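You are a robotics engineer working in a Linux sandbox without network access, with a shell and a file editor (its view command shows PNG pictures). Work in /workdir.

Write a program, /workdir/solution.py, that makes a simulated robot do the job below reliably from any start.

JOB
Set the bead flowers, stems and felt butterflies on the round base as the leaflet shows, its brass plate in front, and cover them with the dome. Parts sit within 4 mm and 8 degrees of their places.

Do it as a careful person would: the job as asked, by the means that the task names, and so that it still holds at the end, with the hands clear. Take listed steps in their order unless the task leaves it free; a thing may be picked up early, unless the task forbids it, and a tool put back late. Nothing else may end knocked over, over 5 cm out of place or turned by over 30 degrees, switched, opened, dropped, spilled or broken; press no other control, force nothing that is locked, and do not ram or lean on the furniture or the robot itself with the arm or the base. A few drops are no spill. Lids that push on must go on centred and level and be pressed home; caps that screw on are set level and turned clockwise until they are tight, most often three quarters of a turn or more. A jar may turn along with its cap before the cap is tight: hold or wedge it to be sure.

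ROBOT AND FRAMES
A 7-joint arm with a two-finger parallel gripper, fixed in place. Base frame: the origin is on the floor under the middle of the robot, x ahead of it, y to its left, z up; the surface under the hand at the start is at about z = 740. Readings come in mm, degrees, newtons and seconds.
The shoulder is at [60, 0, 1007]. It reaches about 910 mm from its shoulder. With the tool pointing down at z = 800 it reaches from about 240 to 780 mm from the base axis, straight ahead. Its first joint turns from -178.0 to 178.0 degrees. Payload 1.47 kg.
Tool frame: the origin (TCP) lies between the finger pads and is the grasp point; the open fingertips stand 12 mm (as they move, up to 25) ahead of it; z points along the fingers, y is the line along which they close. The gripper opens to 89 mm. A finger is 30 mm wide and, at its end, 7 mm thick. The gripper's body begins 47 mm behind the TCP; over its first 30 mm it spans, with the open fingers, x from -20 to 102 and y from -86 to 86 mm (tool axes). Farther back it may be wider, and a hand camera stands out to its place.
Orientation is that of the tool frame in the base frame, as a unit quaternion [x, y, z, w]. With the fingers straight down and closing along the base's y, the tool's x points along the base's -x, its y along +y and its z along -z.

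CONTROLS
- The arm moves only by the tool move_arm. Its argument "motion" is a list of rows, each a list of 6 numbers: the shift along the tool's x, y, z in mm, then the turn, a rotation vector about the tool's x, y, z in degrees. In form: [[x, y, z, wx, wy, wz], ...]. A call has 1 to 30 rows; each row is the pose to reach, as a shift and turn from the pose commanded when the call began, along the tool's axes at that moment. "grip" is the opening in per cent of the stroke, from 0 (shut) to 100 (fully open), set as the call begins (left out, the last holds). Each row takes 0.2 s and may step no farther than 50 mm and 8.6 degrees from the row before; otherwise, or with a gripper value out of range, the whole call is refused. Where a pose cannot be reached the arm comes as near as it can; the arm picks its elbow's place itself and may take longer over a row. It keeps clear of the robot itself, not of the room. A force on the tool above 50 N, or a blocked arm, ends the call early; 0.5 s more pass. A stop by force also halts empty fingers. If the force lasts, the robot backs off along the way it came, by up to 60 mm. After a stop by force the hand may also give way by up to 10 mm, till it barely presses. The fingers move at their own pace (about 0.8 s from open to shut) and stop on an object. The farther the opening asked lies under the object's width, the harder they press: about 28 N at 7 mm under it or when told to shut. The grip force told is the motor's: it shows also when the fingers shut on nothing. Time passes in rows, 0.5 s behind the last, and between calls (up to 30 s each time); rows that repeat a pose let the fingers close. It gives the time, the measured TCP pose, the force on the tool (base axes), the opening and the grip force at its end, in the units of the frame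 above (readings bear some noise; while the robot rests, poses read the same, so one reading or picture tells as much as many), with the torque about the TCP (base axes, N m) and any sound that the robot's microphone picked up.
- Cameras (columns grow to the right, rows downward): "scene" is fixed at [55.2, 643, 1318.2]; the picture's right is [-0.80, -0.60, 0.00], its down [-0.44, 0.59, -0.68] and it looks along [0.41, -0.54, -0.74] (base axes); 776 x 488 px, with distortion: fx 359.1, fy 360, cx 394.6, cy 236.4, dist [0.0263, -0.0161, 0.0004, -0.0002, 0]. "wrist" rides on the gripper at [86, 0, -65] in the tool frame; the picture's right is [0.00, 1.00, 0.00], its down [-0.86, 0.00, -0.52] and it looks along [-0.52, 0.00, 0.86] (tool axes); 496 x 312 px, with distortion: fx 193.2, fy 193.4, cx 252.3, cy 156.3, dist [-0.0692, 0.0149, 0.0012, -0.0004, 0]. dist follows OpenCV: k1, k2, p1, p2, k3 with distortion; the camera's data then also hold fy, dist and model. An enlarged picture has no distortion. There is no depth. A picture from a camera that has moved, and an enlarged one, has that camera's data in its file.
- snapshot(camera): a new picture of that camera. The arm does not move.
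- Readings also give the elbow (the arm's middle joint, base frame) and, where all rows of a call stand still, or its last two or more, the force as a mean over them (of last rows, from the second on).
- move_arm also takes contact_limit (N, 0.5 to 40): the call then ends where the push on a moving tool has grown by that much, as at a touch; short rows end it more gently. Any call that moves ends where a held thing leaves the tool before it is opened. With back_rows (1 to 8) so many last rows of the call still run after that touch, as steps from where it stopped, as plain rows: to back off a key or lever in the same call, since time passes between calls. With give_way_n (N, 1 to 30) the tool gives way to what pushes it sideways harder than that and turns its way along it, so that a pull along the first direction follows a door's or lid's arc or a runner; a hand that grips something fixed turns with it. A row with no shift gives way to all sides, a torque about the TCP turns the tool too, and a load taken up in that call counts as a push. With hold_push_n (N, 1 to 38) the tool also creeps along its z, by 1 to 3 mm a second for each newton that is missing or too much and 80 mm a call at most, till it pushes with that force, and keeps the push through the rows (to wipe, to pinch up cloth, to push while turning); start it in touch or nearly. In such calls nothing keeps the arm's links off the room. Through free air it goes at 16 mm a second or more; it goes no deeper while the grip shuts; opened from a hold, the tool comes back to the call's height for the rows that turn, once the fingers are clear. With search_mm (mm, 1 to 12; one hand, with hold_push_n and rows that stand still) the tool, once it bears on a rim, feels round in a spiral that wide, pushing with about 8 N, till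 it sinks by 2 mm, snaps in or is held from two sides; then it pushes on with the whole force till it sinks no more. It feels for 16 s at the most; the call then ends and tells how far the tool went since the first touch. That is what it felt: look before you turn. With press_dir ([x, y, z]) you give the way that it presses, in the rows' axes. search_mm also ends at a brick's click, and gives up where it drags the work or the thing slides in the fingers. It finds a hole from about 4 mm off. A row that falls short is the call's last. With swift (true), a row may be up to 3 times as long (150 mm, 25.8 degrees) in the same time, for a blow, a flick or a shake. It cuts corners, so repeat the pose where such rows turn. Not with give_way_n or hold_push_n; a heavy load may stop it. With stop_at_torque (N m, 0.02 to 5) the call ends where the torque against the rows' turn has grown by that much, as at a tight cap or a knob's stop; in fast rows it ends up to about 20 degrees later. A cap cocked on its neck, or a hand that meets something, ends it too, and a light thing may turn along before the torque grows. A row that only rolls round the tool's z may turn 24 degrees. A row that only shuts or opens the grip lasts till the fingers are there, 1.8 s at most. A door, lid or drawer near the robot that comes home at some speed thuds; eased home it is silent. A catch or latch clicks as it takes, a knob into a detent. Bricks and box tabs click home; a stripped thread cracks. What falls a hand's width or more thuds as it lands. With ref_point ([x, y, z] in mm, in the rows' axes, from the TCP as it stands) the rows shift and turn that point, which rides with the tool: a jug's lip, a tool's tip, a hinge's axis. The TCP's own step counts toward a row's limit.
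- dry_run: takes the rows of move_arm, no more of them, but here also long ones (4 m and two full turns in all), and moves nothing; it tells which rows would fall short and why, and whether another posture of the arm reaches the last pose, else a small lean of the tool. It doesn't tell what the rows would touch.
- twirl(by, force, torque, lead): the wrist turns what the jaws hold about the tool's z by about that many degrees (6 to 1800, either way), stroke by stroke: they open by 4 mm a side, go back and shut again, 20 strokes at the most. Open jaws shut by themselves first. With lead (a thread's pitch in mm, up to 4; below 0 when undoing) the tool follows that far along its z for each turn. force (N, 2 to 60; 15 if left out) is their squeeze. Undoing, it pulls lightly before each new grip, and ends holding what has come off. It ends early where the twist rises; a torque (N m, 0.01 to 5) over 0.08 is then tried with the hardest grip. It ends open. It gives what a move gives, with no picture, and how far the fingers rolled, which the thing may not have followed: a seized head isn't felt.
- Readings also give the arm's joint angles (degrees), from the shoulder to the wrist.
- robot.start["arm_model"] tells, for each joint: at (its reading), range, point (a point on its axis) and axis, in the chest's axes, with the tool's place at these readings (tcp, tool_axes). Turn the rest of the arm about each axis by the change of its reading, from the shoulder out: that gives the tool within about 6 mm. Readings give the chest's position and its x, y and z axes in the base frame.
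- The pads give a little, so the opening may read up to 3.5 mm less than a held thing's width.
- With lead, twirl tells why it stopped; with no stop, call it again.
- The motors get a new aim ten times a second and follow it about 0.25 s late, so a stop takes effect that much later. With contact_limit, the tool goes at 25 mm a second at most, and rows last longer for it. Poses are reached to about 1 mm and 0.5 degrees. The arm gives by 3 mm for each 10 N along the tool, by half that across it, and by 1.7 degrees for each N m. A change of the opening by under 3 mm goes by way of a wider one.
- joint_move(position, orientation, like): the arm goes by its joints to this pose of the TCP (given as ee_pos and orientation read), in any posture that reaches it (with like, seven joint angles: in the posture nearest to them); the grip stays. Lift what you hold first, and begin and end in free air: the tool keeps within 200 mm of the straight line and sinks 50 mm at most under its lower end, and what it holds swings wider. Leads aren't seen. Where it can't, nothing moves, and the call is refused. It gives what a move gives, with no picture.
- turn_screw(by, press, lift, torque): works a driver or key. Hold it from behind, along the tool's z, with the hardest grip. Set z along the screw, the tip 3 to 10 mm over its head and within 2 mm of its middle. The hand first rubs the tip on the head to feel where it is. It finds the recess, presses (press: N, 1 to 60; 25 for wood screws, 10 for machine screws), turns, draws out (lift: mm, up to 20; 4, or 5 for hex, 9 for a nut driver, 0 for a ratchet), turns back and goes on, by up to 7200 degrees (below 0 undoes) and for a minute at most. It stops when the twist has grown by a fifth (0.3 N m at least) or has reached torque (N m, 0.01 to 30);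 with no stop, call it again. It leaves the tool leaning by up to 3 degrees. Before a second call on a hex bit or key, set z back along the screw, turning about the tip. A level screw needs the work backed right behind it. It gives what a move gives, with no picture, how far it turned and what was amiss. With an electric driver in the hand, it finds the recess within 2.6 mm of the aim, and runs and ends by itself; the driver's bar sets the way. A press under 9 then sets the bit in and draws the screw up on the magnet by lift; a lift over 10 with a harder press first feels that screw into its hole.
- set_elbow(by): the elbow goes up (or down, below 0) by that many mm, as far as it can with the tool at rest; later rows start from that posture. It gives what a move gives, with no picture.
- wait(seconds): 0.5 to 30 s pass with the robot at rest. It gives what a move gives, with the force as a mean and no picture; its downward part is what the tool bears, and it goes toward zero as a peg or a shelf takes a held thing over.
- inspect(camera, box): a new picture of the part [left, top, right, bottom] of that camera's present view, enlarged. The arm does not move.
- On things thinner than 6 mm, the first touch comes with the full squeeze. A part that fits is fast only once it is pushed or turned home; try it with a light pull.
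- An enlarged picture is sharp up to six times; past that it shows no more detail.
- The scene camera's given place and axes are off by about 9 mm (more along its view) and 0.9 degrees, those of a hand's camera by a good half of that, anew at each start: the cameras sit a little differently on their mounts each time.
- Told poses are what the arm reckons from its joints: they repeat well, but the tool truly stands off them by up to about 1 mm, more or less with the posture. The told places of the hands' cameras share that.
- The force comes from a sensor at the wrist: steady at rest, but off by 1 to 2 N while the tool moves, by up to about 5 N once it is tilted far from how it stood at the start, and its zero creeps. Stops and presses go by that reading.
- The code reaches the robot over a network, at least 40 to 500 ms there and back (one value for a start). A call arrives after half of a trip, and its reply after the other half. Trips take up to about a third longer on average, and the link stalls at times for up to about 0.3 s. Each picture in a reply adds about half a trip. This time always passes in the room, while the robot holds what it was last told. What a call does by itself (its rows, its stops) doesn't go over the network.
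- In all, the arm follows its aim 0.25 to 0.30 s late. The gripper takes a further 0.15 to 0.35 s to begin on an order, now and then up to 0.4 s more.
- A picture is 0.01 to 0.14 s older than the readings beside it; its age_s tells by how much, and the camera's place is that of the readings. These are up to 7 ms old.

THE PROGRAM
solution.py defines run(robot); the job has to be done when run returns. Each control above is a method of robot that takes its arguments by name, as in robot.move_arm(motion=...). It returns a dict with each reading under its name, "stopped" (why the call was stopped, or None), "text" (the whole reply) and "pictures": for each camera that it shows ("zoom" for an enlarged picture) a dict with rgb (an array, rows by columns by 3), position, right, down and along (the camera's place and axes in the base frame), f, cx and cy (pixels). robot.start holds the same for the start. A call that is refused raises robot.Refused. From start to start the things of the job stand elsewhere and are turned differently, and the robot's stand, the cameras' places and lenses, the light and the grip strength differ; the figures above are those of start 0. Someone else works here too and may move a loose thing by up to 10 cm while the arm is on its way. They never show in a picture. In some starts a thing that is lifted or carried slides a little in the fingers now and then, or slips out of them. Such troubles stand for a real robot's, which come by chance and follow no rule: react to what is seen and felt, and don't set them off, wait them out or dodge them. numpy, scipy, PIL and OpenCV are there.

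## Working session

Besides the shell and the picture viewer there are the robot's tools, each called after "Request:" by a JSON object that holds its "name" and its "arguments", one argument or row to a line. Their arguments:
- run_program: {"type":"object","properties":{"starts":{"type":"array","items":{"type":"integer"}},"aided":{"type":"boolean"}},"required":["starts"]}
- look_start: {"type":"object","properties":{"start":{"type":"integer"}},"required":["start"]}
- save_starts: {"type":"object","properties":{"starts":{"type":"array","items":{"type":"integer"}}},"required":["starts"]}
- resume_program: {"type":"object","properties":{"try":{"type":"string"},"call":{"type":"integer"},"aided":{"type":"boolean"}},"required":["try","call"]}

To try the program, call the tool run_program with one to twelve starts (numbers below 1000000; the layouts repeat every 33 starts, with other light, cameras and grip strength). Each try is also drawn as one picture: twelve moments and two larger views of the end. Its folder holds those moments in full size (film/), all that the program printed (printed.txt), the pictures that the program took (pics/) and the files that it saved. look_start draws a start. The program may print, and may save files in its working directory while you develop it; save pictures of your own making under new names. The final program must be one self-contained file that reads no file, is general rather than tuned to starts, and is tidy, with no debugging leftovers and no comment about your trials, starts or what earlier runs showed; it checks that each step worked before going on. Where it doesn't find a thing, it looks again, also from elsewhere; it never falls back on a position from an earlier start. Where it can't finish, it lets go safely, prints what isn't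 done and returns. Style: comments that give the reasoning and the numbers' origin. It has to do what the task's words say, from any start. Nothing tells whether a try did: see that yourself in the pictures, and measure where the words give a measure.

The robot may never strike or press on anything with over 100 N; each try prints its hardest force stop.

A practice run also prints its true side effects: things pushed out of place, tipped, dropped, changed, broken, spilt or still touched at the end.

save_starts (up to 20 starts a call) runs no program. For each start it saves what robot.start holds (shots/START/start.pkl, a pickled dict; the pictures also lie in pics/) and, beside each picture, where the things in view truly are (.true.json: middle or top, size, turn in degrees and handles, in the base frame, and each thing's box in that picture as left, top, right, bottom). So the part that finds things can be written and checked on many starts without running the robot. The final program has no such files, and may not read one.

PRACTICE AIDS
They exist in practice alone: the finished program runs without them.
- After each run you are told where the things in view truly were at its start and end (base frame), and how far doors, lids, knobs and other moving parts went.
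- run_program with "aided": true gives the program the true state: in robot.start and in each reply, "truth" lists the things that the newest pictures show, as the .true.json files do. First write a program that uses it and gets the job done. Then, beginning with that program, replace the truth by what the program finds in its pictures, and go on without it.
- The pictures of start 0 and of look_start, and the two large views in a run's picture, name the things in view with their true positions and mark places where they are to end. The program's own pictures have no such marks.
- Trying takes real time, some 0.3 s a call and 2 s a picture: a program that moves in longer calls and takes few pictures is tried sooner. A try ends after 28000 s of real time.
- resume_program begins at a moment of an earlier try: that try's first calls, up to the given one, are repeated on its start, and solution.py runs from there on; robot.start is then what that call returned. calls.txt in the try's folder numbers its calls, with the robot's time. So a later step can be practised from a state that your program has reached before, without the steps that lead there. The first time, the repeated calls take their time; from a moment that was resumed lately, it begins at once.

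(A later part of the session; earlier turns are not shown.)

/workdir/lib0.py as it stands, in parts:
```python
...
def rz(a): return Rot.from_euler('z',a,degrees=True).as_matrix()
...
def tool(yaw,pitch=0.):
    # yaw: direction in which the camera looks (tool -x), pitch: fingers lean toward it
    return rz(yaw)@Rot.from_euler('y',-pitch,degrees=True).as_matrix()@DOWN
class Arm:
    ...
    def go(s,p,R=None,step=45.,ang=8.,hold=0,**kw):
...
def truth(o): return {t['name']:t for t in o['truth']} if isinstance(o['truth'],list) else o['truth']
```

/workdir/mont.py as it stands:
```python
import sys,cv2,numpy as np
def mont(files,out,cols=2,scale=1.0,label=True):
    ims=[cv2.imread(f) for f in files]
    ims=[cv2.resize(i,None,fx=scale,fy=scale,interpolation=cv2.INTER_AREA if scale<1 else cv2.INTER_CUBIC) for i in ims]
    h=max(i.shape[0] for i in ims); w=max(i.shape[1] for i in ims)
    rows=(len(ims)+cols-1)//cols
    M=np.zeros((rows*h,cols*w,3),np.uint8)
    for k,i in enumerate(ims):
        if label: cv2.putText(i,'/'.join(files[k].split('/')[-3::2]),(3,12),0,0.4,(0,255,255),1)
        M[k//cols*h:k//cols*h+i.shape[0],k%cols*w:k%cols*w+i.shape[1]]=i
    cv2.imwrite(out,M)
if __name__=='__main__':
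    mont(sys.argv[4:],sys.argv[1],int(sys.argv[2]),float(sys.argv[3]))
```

Request:
{"name": "run_program", "arguments": {
  "starts": [0],
  "aided": true
}}

```text
start 0: the program ran to its end; ended at 8 s after 8 calls; force stops 0; side effects: none; picture: runs/005_start0/film.png
truly, at the start (base frame, mm): round walnut base middle [449.0, 414.0, 765.0], turned -45.0 degrees; red bead flower middle [498.0, 159.0, 765.0], turned -45.0 degrees; yellow bead flower middle [544.0, 113.0, 765.0], turned -45.0 degrees; pink bead flower middle [436.0, 213.0, 765.0], turned -139.0 degrees; short brass stem middle [201.0, 456.0, 776.0], turned -45.0 degrees; orange felt butterfly middle [283.0, 658.0, 781.0], turned -45.0 degrees; medium brass stem middle [163.0, 495.0, 788.0], turned -45.0 degrees; blue felt butterfly middle [251.0, 541.0, 781.0], turned -45.0 degrees; long brass stem middle [240.0, 417.0, 800.0], turned -45.0 degrees; purple felt butterfly middle [364.0, 576.0, 781.0], turned -45.0 degrees; clear display dome middle [622.0, 248.0, 831.0], turned -45.0 degrees; grey bead board middle [414.0, 378.0, 757.0], turned -45.0 degrees; dome display leaflet middle [587.0, 593.0, 873.0], turned -44.0 degrees
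truly, at the end (base frame, mm): round walnut base middle [449.0, 414.0, 765.0], turned -45.0 degrees; red bead flower middle [498.0, 159.0, 765.0], turned -45.0 degrees; yellow bead flower middle [544.0, 113.0, 765.0], turned -45.0 degrees; pink bead flower middle [436.0, 213.0, 765.0], turned -139.0 degrees; short brass stem middle [201.0, 456.0, 776.0], turned -45.0 degrees; orange felt butterfly middle [283.0, 658.0, 781.0], turned -45.0 degrees; medium brass stem middle [163.0, 495.0, 788.0], turned -45.0 degrees; blue felt butterfly middle [251.0, 541.0, 781.0], turned -45.0 degrees; long brass stem middle [240.0, 417.0, 800.0], turned -45.0 degrees; purple felt butterfly middle [364.0, 576.0, 781.0], turned -45.0 degrees; clear display dome middle [622.0, 248.0, 831.0], turned -45.0 degrees; dome display leaflet middle [587.0, 593.0, 873.0], turned -44.0 degrees; grey bead board middle [414.0, 378.0, 757.0], turned -45.0 degrees
e: 0.0
joint angles: [139.4, -41.3, -74.8, 96.3, -39.7, 94.9, -160.2]
elbow: [232.0, -81.0, 1236.2]
joints allow a turn about the tool's z of: [360.0, -30.0]
chest position: [-0.0, 0.0, 1007.0]
chest axes: [[1.0, 0.0, 0.0], [0.0, 1.0, 0.0], [0.0, 0.0, 1.0]] dict_keys(['stopped', 'text', 'time', 'ee_pos', 'orientation', 'contact_force', 'wrist_torque', 'gripper_width', 'gripper_force', 'joint angles', 'elbow', "joints allow a turn about the tool's z of", 'chest position', 'chest axes', 'truth', 'pictures'])
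time: 5.8
ee_pos: [480.3, 486.8, 1022.9]
orientation: [-0.374, 0.902, 0.083, 0.199]
contact_force: [0.4, 0.0, 0.0]
wrist_torque: [-0.01, 0.09, 0.01]
gripper_width: 88.8
gripper_force: 0.1
joint angles: [169.8, -44.3, -96.8, 94.2, -59.4, 61.7, -142.5]
elbow: [274.9, 13.9, 1212.1]
joints allow a turn about the tool's z of: [320.0, -30.0]
chest position: [-0.0, 0.0, 1007.0]
chest axes: [[1.0, 0.0001, 0.0], [-0.0001, 1.0, 0.0], [0.0, 0.0, 1.0]]
taken
1.54 times; it has an f, cx and cy of its own
{'position': array([ 405.7,  412.2, 1045.6]), 'right': array([-7.078e-01,  7.064e-01,  4.000e-04]), 'down': array([0.3935, 0.3937, 0.8308]), 'along': array([ 0.5868,  0.5882, -0.5567]), 'f': 298.3, 'cx': 251.6, 'cy': 225.2, 'age_s': 0.099, 'rgb': (312, 496, 3)}
2.98 times; it has an f, cx and cy of its own
{'position': array([ 405.7,  412.2, 1045.6]), 'right': array([-7.078e-01,  7.064e-01,  4.000e-04]), 'down': array([0.3935, 0.3937, 0.8308]), 'along': array([ 0.5867,  0.5882, -0.5567]), 'f': 575.8, 'cx': 494.0, 'cy': 434.9, 'age_s': 0.109, 'rgb': (312, 496, 3)}
2.98 times; it has an f, cx and cy of its own
{'position': array([ 405.8,  412.2, 1045.6]), 'right': array([-7.078e-01,  7.065e-01,  4.000e-04]), 'down': array([0.3935, 0.3937, 0.8308]), 'along': array([ 0.5868,  0.5881, -0.5567]), 'f': 575.8, 'cx': 15.9, 'cy': 434.9, 'age_s': 0.089, 'rgb': (312, 496, 3)}
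3.14 times; it has an f, cx and cy of its own
{'position': array([ 405.8,  412.2, 1045.6]), 'right': array([-7.077e-01,  7.065e-01,  5.000e-04]), 'down': array([0.3937, 0.3936, 0.8307]), 'along': array([ 0.5868,  0.5881, -0.5567]), 'f': 607.0, 'cx': 501.8, 'cy': 185.5, 'age_s': 0.096, 'rgb': (312, 496, 3)}
3.14 times; it has an f, cx and cy of its own
{'position': array([ 405.8,  412.2, 1045.6]), 'right': array([-7.077e-01,  7.065e-01,  6.000e-04]), 'down': array([0.3937, 0.3936, 0.8307]), 'along': array([ 0.5868,  0.5881, -0.5567]), 'f': 607.5, 'cx': 8.5, 'cy': 185.4, 'age_s': 0.106, 'rgb': (312, 496, 3)}
```

```bash
cd /workdir; ls -R runs/005_start0; cat runs/005_start0/calls.txt; head -c 1500 runs/005_start0/printed.txt; python3 mont.py m.png 2 1.5 runs/005_start0/pics/00[1-9]*.png
```

```text
runs/005_start0:
calls.txt
film
film.png
pics
printed.txt
solution.py

runs/005_start0/film:
00_0s.png
01_0s.png
02_0s.png
03_6s.png
04_6s.png
05_6s.png
06_6s.png
07_6s.png
08_6s.png
09_8s.png
10_8s.png
11_8s.png

runs/005_start0/pics:
000_scene.json
000_scene.png
000_wrist.json
000_wrist.png
004_wrist.json
004_wrist.png
005_zoom.json
005_zoom.png
006_zoom.json
006_zoom.png
007_zoom.json
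007_zoom.png
008_zoom.json
008_zoom.png
009_zoom.json
009_zoom.png
1 3.8 s move_arm
2 5.8 s move_arm
3 6.0 s snapshot
4 6.3 s inspect
5 6.6 s inspect
6 6.9 s inspect
7 7.2 s inspect
8 7.5 s inspect
[{'name': 'round walnut base', 'centre': [449.0, 414.0, 765.0], 'size': [200.0, 200.0, 30.0], 'yaw': -45.0, 'tilt': 0, 'foot_top_z': [750.0, 780.0]}, {'name': 'red bead flower', 'centre': [498.0, 159.0, 765.0], 'size': [31.0, 31.0, 31.0], 'yaw': -45.0, 'tilt': 0, 'foot_top_z': [750.0, 781.0]}, {'name': 'yellow bead flower', 'centre': [544.0, 113.0, 765.0], 'size': [31.0, 31.0, 31.0], 'yaw': -45.0, 'tilt': 0, 'foot_top_z': [750.0, 781.0]}, {'name': 'pink bead flower', 'centre': [436.0, 213.0, 765.0], 'size': [31.0, 31.0, 31.0], 'yaw': -139.0, 'tilt': 0, 'foot_top_z': [750.0, 781.0]}, {'name': 'short brass stem', 'centre': [201.0, 456.0, 776.0], 'size': [14.0, 13.0, 52.0], 'yaw': -45.0, 'tilt': 0, 'foot_top_z': [750.0, 801.0]}, {'name': 'orange felt butterfly', 'centre': [283.0, 658.0, 781.0], 'size': [62.0, 48.0, 34.0], 'yaw': -45.0, 'tilt': 0, 'foot_top_z': [764.0, 798.0]}, {'name': 'medium brass stem', 'centre': [163.0, 495.0, 788.0], 'size': [14.0, 13.0, 76.0], 'yaw': -45.0, 'tilt': 0, 'foot_top_z': [750.0, 825.0]}, {'name': 'blue felt butterfly', 'centre': [251.0, 541.0, 781.0], 'size': [62.0, 48.0, 34.0], 'yaw': -45.0, 'tilt': 0, 'foot_top_z': [764.0, 798.0]}, {'name': 'long brass stem', 'centre': [240.0, 417.0, 800.0], 'size': [14.0, 13.0, 100.0], 'yaw': -45.0, 'tilt': 0, 'foot_top_z': [750.0, 850.0]}, {'name': 'purple felt butterfly', 'centre': [364.0, 576.0, 781.0], 'size': [62.0, 48.0, 34.0], 'yaw': -45.0, 'tilt': 0, 'foot_top_z': [764.0, 798.0]}, {'name': 'clear disp
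```

View /workdir/m.png

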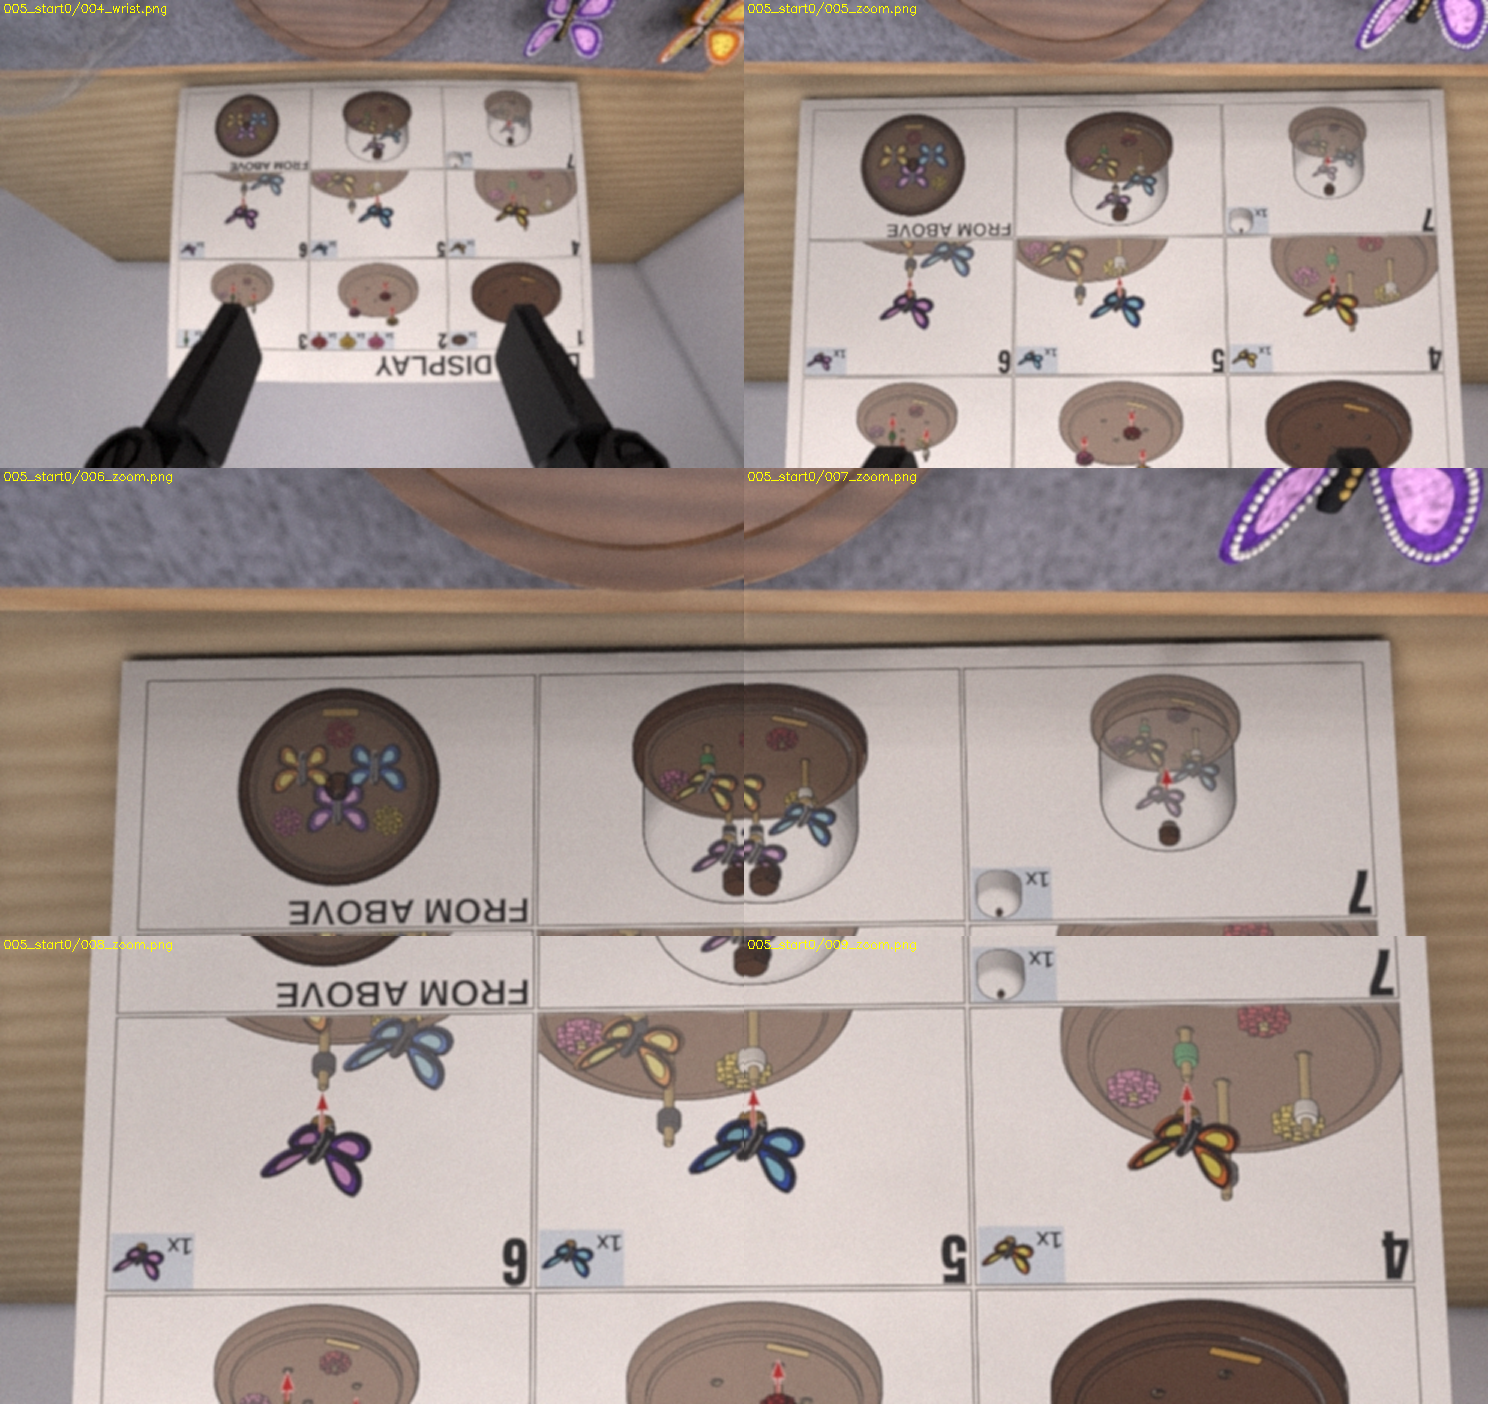

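```bash
cd /workdir; cat >> lib0.py <<'E'
def proj(cam,P):
    P=np.asarray(P,float)-cam['position']
    z=P@cam['along']; x=P@cam['right']/z; y=P@cam['down']/z
    if cam.get('dist') is not None:
        k1,k2,p1,p2,k3=cam['dist']; r=x*x+y*y; g=1+k1*r+k2*r*r+k3*r**3
        x,y=x*g+2*p1*x*y+p2*(r+2*x*x), y*g+p1*(r+2*y*y)+2*p2*x*y
    return np.stack([cam['cx']+cam['f']*x,cam['cy']+cam.get('fy',cam['f'])*y],-1)
def zoom(robot,cam,P,half,name=None,flip=True):
    u,v=proj(cam,P); d=(np.asarray(P)-cam['position'])@cam['along']
    h=max(26,cam['f']*half/d); w=h*496/312
    u=np.clip(u,w,496-w); v=np.clip(v,h,312-h)
    o=robot.inspect(camera='wrist',box=[int(u-w),int(v-h),int(u+w),int(v+h)])
    z=o['pictures']['zoom']
    if name: cv2.imwrite(name+'.png',z['rgb'][::-1,::-1,::-1] if flip else z['rgb'][...,::-1])
    return z
E
cat lib0.py > solution.py; cat >> solution.py <<'E'
def run(robot):
    a=Arm(robot)
    T=truth(robot.start); C={k:np.array(v['centre']) for k,v in T.items()}
    L=C['dome display leaflet']
    f=np.array([1,1,0])/2**.5; rt=np.array([1,-1,0])/2**.5
    snap=lambda: robot.snapshot(camera='wrist')['pictures']['wrist']
    a.go([a.p[0],a.p[1],1080],tool(45,0))
    a.go(L-f*150+[0,0,150],tool(45,35),hold=1)
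    cam=snap()
    up=f*0.55+[0,0,0.83]
    for i in range(3):
        for j in range(3):
            zoom(robot,cam,L+rt*(j-1)*133+up*((1-i)*88-14)-f*10,48,f'L{i}{j}')
    B=C['round walnut base']
    a.go(B+[0,0,130]+f*40,tool(45,0),hold=1); cam=snap(); zoom(robot,cam,B+[0,0,15],105,'B0')
    a.go(B+[0,0,70]-f*120,tool(45,0),hold=1); cam=snap(); zoom(robot,cam,B+[0,0,15],65,'B1'); zoom(robot,cam,B+[0,0,15]-f*60,20,'B2')
    for n,tag in (('red bead flower','Fr'),('pink bead flower','Fp')):
        P=C[n]
        a.go([a.p[0],a.p[1],950]); a.go([*(P-f*100)[:2],950])
        a.go(P+[0,0,20]-f*100,tool(45,20),hold=1); cam=snap(); zoom(robot,cam,P,25,tag+'0')
        a.go(P+[0,0,50],tool(45,0),hold=1); cam=snap(); zoom(robot,cam,P,25,tag+'1')
    P=C['clear display dome']
    a.go([a.p[0],a.p[1],950]); a.go(P+[0,0,110]-f*150,tool(45,15),hold=1); cam=snap(); zoom(robot,cam,P,110,'D0'); zoom(robot,cam,P+[0,0,68],25,'D1'); zoom(robot,cam,P+[0,0,-80]-f*90,25,'D2')
    P=C['short brass stem']
    a.go([a.p[0],a.p[1],980]); a.go([*(P-f*100)[:2],980]);  a.go(P+[0,0,30]-f*100,tool(45,20),hold=1); cam=snap(); zoom(robot,cam,P+[0,0,20],70,'S0'); zoom(robot,cam,P+[0,0,0],30,'S1')
    zoom(robot,cam,C['long brass stem']+[0,0,35],20,'S2')
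    P=C['blue felt butterfly']; zoom(robot,cam,P,30,'U0')
    a.go([a.p[0],a.p[1],950]); a.go([*P[:2],950],tool(45,0)); a.go(P+[0,0,60],hold=1);cam=snap(); zoom(robot,cam,P,35,'U1')
    a.go(P+[0,0,120]+f*86,hold=1);cam=snap(); zoom(robot,cam,P,35,'U2')
    a.go([*P[:2],950],tool(45,0)); a.go([*(P+rt*120)[:2],950],tool(135,20)); a.go(P+rt*120+[0,0,40],hold=1);cam=snap(); zoom(robot,cam,P,30,'U3')
    a.go([a.p[0],a.p[1],980])
E
```

```text
(no output)
```

Request:
{"name": "run_program", "arguments": {
  "starts": [0],
  "aided": true
}}

```text
start 0: the program ran to its end; ended at 61 s after 63 calls; force stops 0; side effects: none; picture: runs/006_start0/film.png
truly, at the start (base frame, mm): round walnut base middle [449.0, 414.0, 765.0], turned -45.0 degrees; red bead flower middle [498.0, 159.0, 765.0], turned -45.0 degrees; yellow bead flower middle [544.0, 113.0, 765.0], turned -45.0 degrees; pink bead flower middle [436.0, 213.0, 765.0], turned -139.0 degrees; short brass stem middle [201.0, 456.0, 776.0], turned -45.0 degrees; orange felt butterfly middle [283.0, 658.0, 781.0], turned -45.0 degrees; medium brass stem middle [163.0, 495.0, 788.0], turned -45.0 degrees; blue felt butterfly middle [251.0, 541.0, 781.0], turned -45.0 degrees; long brass stem middle [240.0, 417.0, 800.0], turned -45.0 degrees; purple felt butterfly middle [364.0, 576.0, 781.0], turned -45.0 degrees; clear display dome middle [622.0, 248.0, 831.0], turned -45.0 degrees; grey bead board middle [414.0, 378.0, 757.0], turned -45.0 degrees; dome display leaflet middle [587.0, 593.0, 873.0], turned -44.0 degrees
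truly, at the end (base frame, mm): round walnut base middle [449.0, 414.0, 765.0], turned -45.0 degrees; red bead flower middle [498.0, 159.0, 765.0], turned -45.0 degrees; pink bead flower middle [436.0, 213.0, 765.0], turned -139.0 degrees; short brass stem middle [201.0, 456.0, 776.0], turned -45.0 degrees; orange felt butterfly middle [283.0, 658.0, 781.0], turned -45.0 degrees; medium brass stem middle [163.0, 495.0, 788.0], turned -45.0 degrees; blue felt butterfly middle [251.0, 541.0, 781.0], turned -45.0 degrees; long brass stem middle [240.0, 417.0, 800.0], turned -45.0 degrees; purple felt butterfly middle [364.0, 576.0, 781.0], turned -45.0 degrees; clear display dome middle [622.0, 248.0, 831.0], turned -45.0 degrees; grey bead board middle [414.0, 378.0, 757.0], turned -45.0 degrees; dome display leaflet middle [587.0, 593.0, 873.0], turned -44.0 degrees
```

```bash
cd /workdir; ls runs/006_start0; R=runs/006_start0; python3 mont.py m.png 3 1.2 $R/L*.png;  python3 mont.py m2.png 3 1.2 $R/{B,F,D}*.png; python3 mont.py m3.png 3 1.2 $R/{S,U}*.png
```

```text
B0.png
B1.png
B2.png
D0.png
D1.png
D2.png
Fp0.png
Fp1.png
Fr0.png
Fr1.png
L00.png
L01.png
L02.png
L10.png
L11.png
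L12.png
L20.png
L21.png
L22.png
S0.png
S1.png
S2.png
U0.png
U1.png
U2.png
U3.png
calls.txt
film
film.png
pics
printed.txt
solution.py
```

View /workdir/m.png

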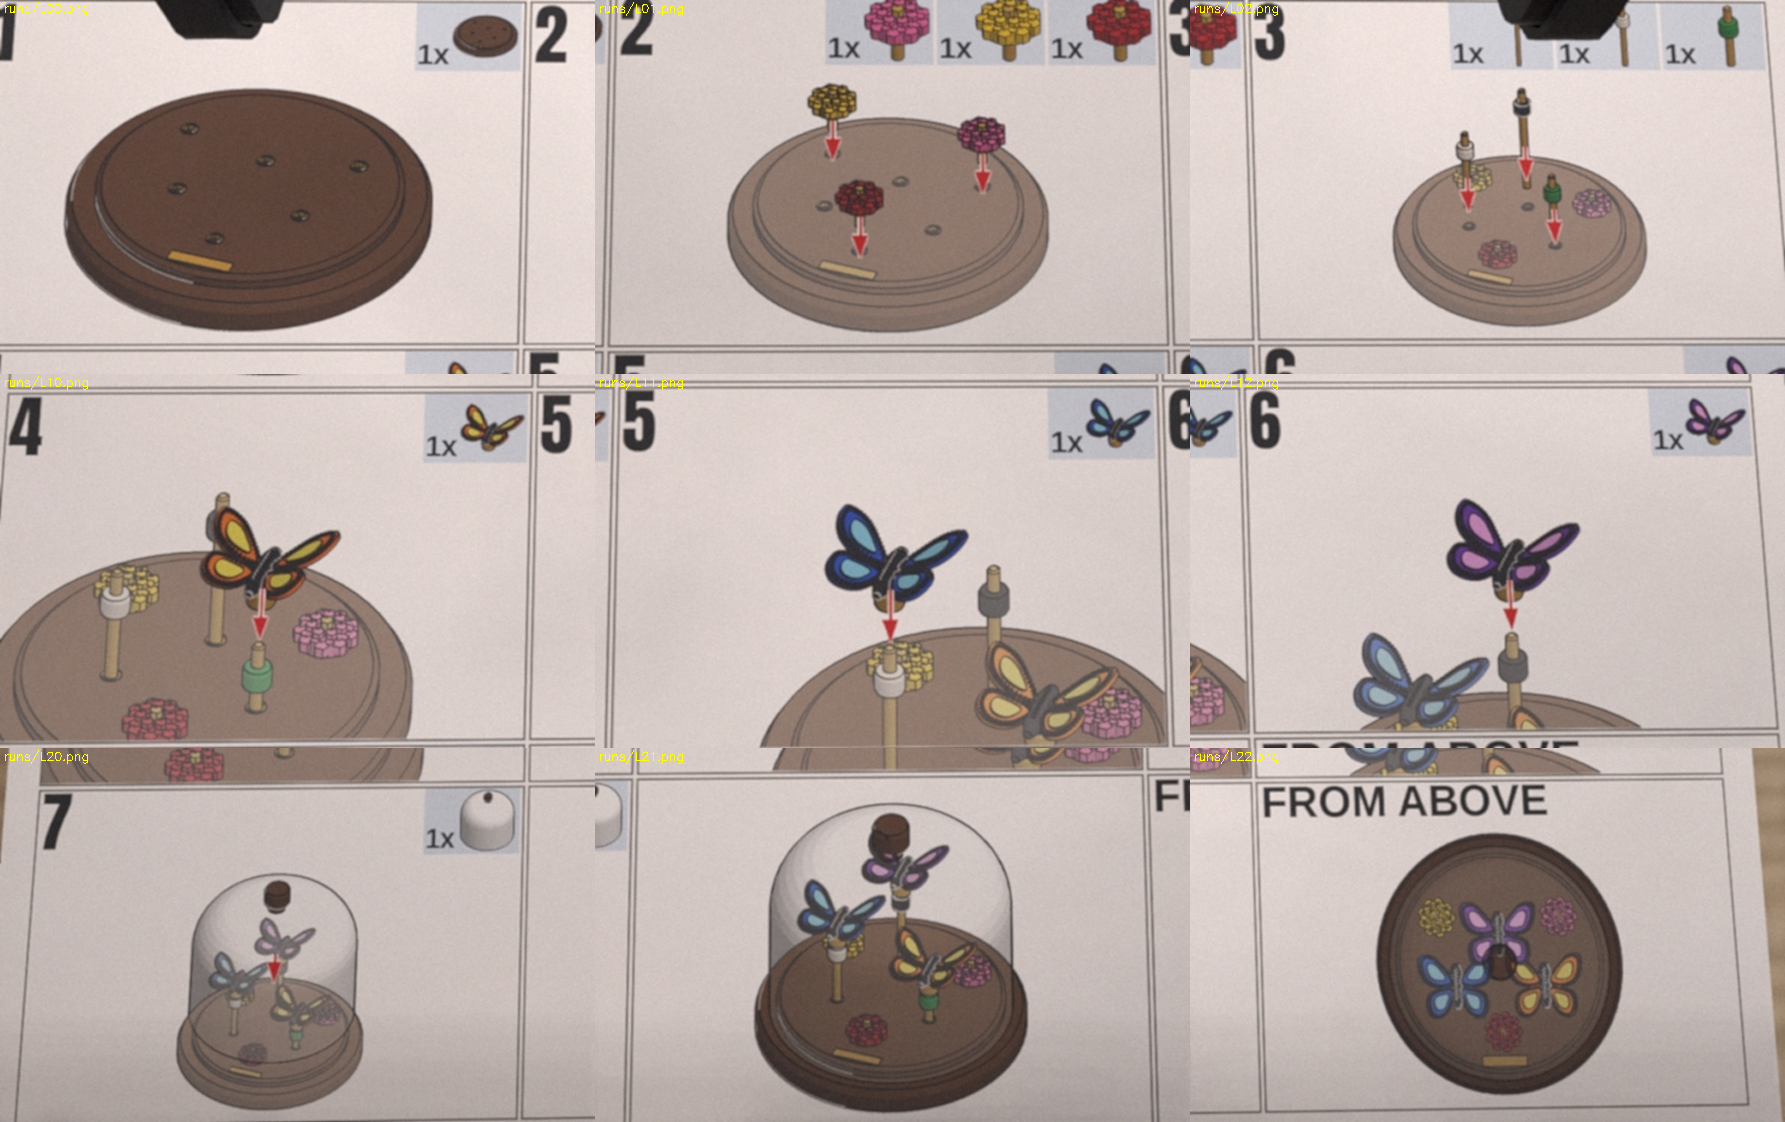

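View /workdir/m2.png

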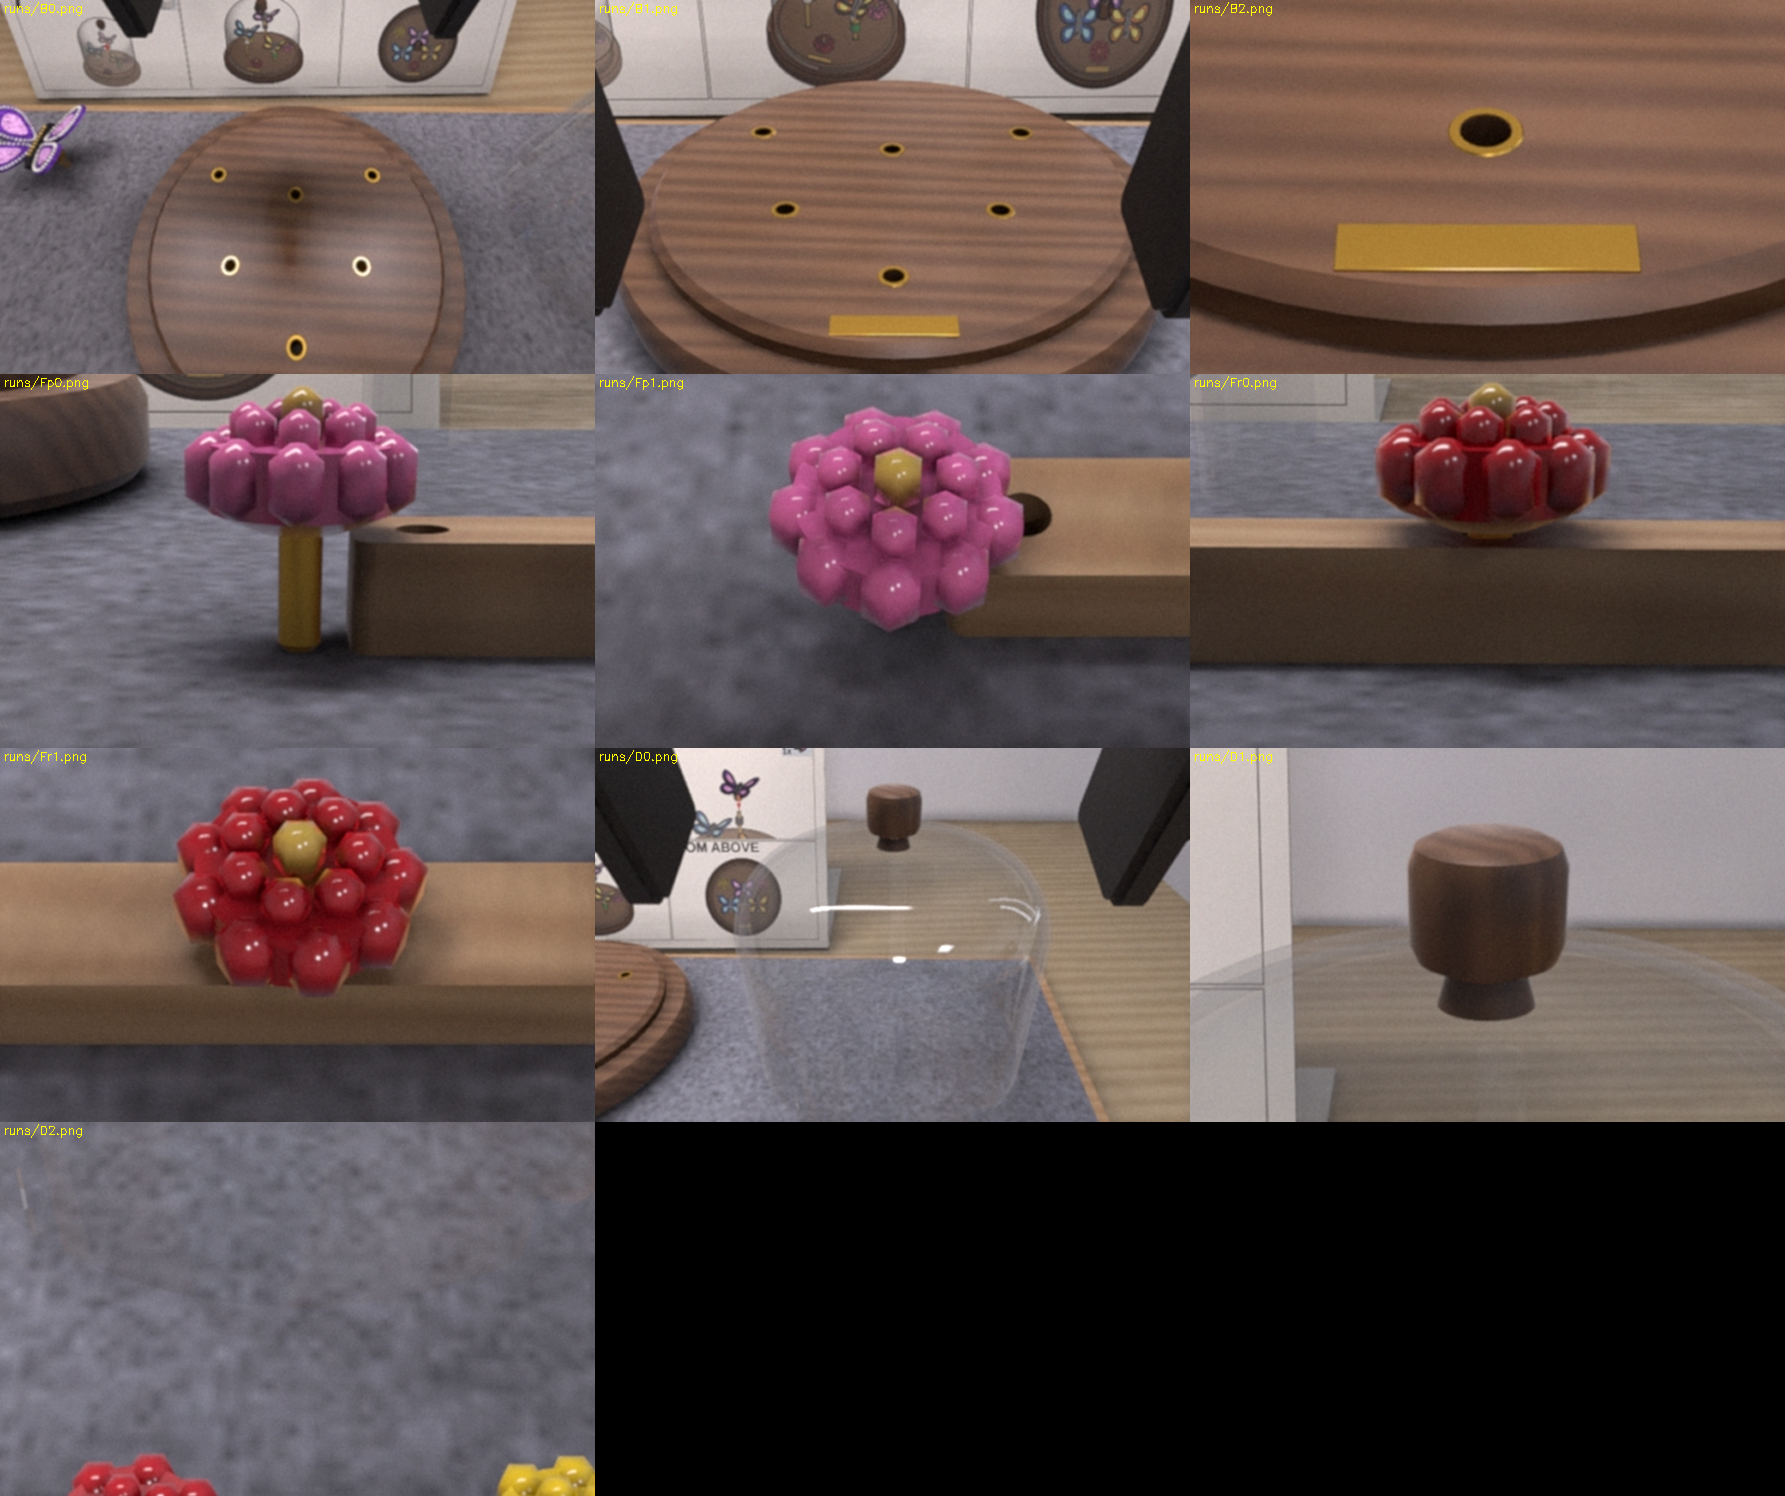

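View /workdir/m3.png

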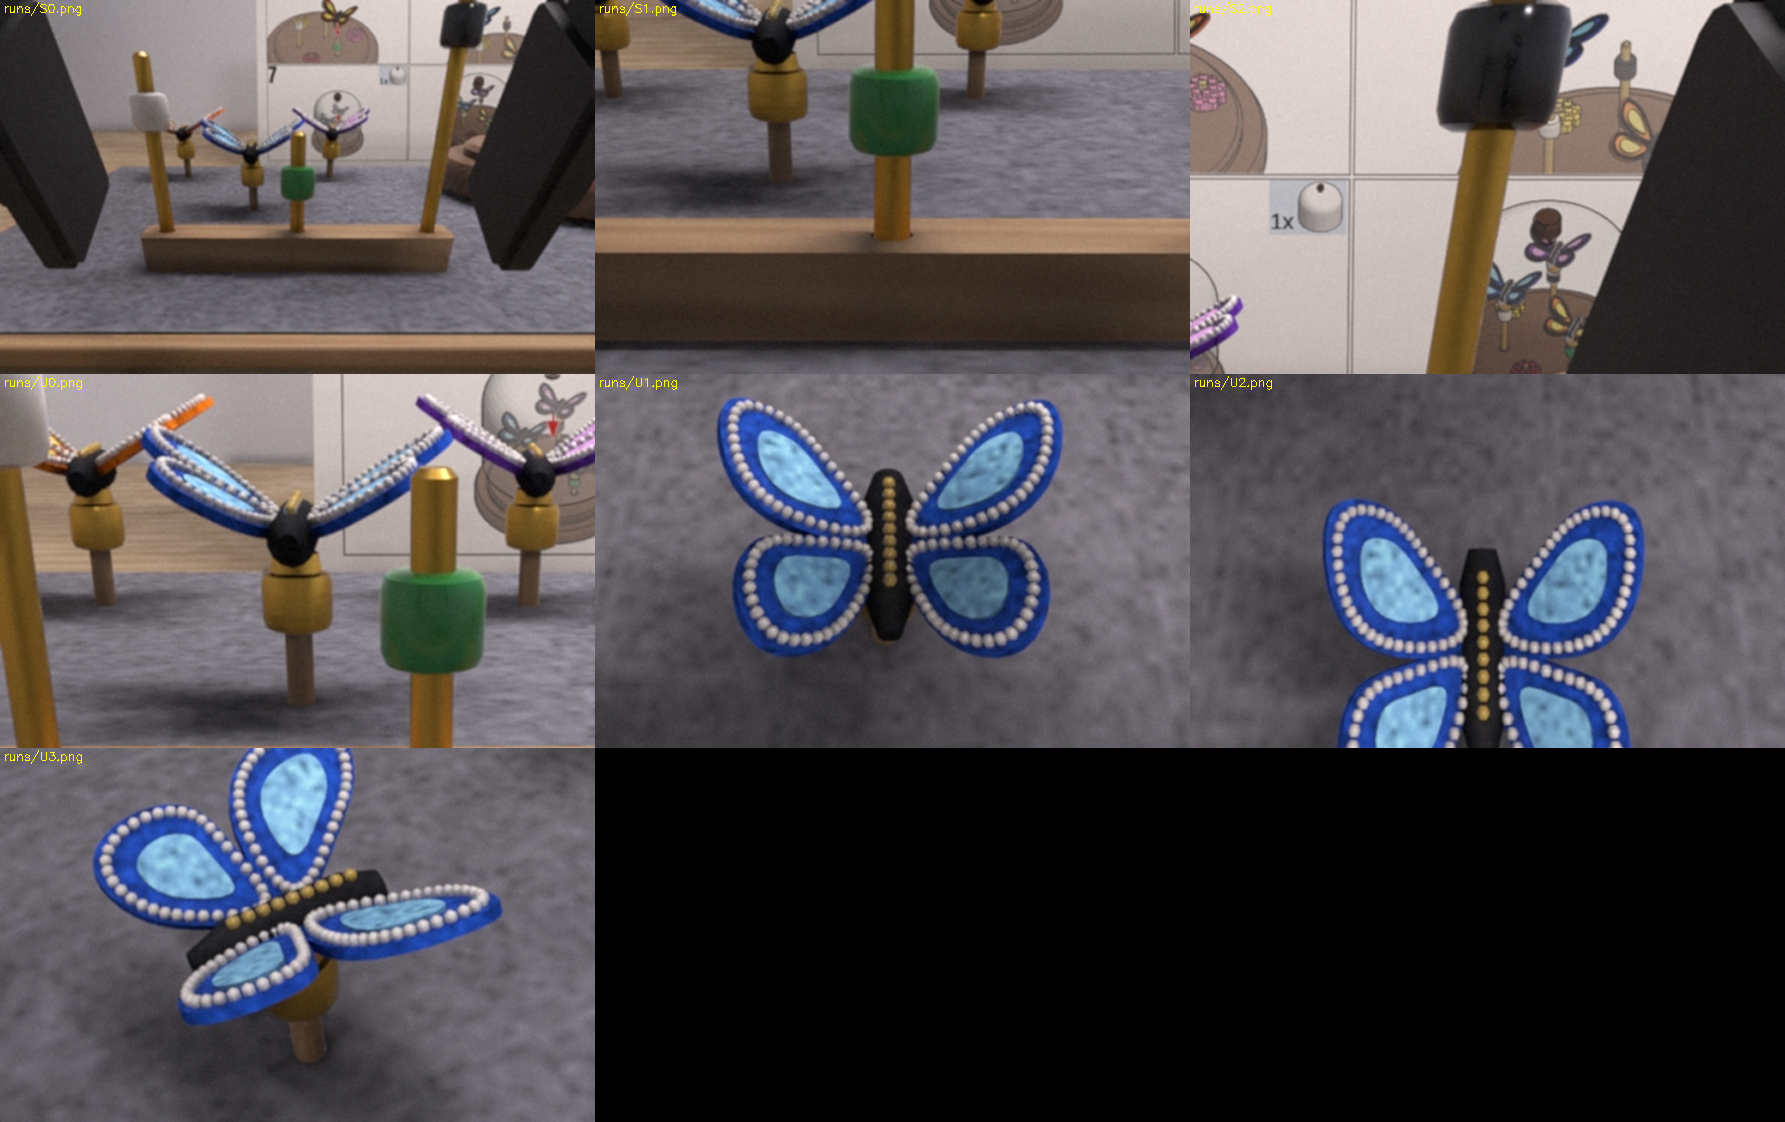

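```bash
cd /workdir; cat > logw.py <<'E'

import pickle as _pk, time as _tm
class _Log:
    """development only: records every reply"""
    def __init__(s,r):
        s._r=r; s.start=r.start; s.Refused=r.Refused; s.L=[('start',{},r.start)]
    def __getattr__(s,n):
        f=getattr(s._r,n)
        def g(**k):
            o=f(**k); s.L.append((n,k,o))
            if n not in('snapshot','inspect','dry_run') and VERB:
                print(f"  [{len(s.L)-1}] {n} t={o['time']} p={o['ee_pos']} F={o['contact_force']} w={o['gripper_width']} gf={o['gripper_force']} j={[round(x) for x in o['joint angles']]}",{a:b for a,b in k.items() if a!='motion'},o['stopped'] or '')
            return o
        return g
    def save(s):
        _pk.dump(s.L,open('log.pkl','wb'))
VERB=True
_run=run
def run(robot):
    r=_Log(robot)
    try: _run(r)
    finally: r.save()
E
cat lib0.py > solution.py; cat >> solution.py <<'E'
def run(robot):
    a=Arm(robot)
    T=truth(robot.start); C={k:np.array(v['centre']) for k,v in T.items()}
    snap=lambda: robot.snapshot(camera='wrist')['pictures']['wrist']
    B=C['round walnut base']+[0,0,15]
    for yaw,pitch,h,back in ((15,0,200,0),(15,0,90,-20),(15,15,70,60),(-30,0,90,0),(-75,0,150,0),(-75,-20,110,0),(-120,0,100,0),(-165,0,100,0),(-165,-20,150,0)):
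        f=rz(yaw)@[1,0,0]
        o=a.go(B+[0,0,h]-f*back,tool(yaw,pitch),hold=2,grip=100); cam=snap(); zoom(robot,cam,B,85)
    print(o['text'])
    print(robot.dry_run(motion=[[0,0,10,0,0,0],[500,0,10,0,0,0]]))
    a.go(B+[0,0,100],tool(-165,0))
    for g in (100,70,35,15,0):
        a.go(a.p,hold=5,grip=g); snap()
E
cat logw.py >> solution.py
```

```text
(no output)
```

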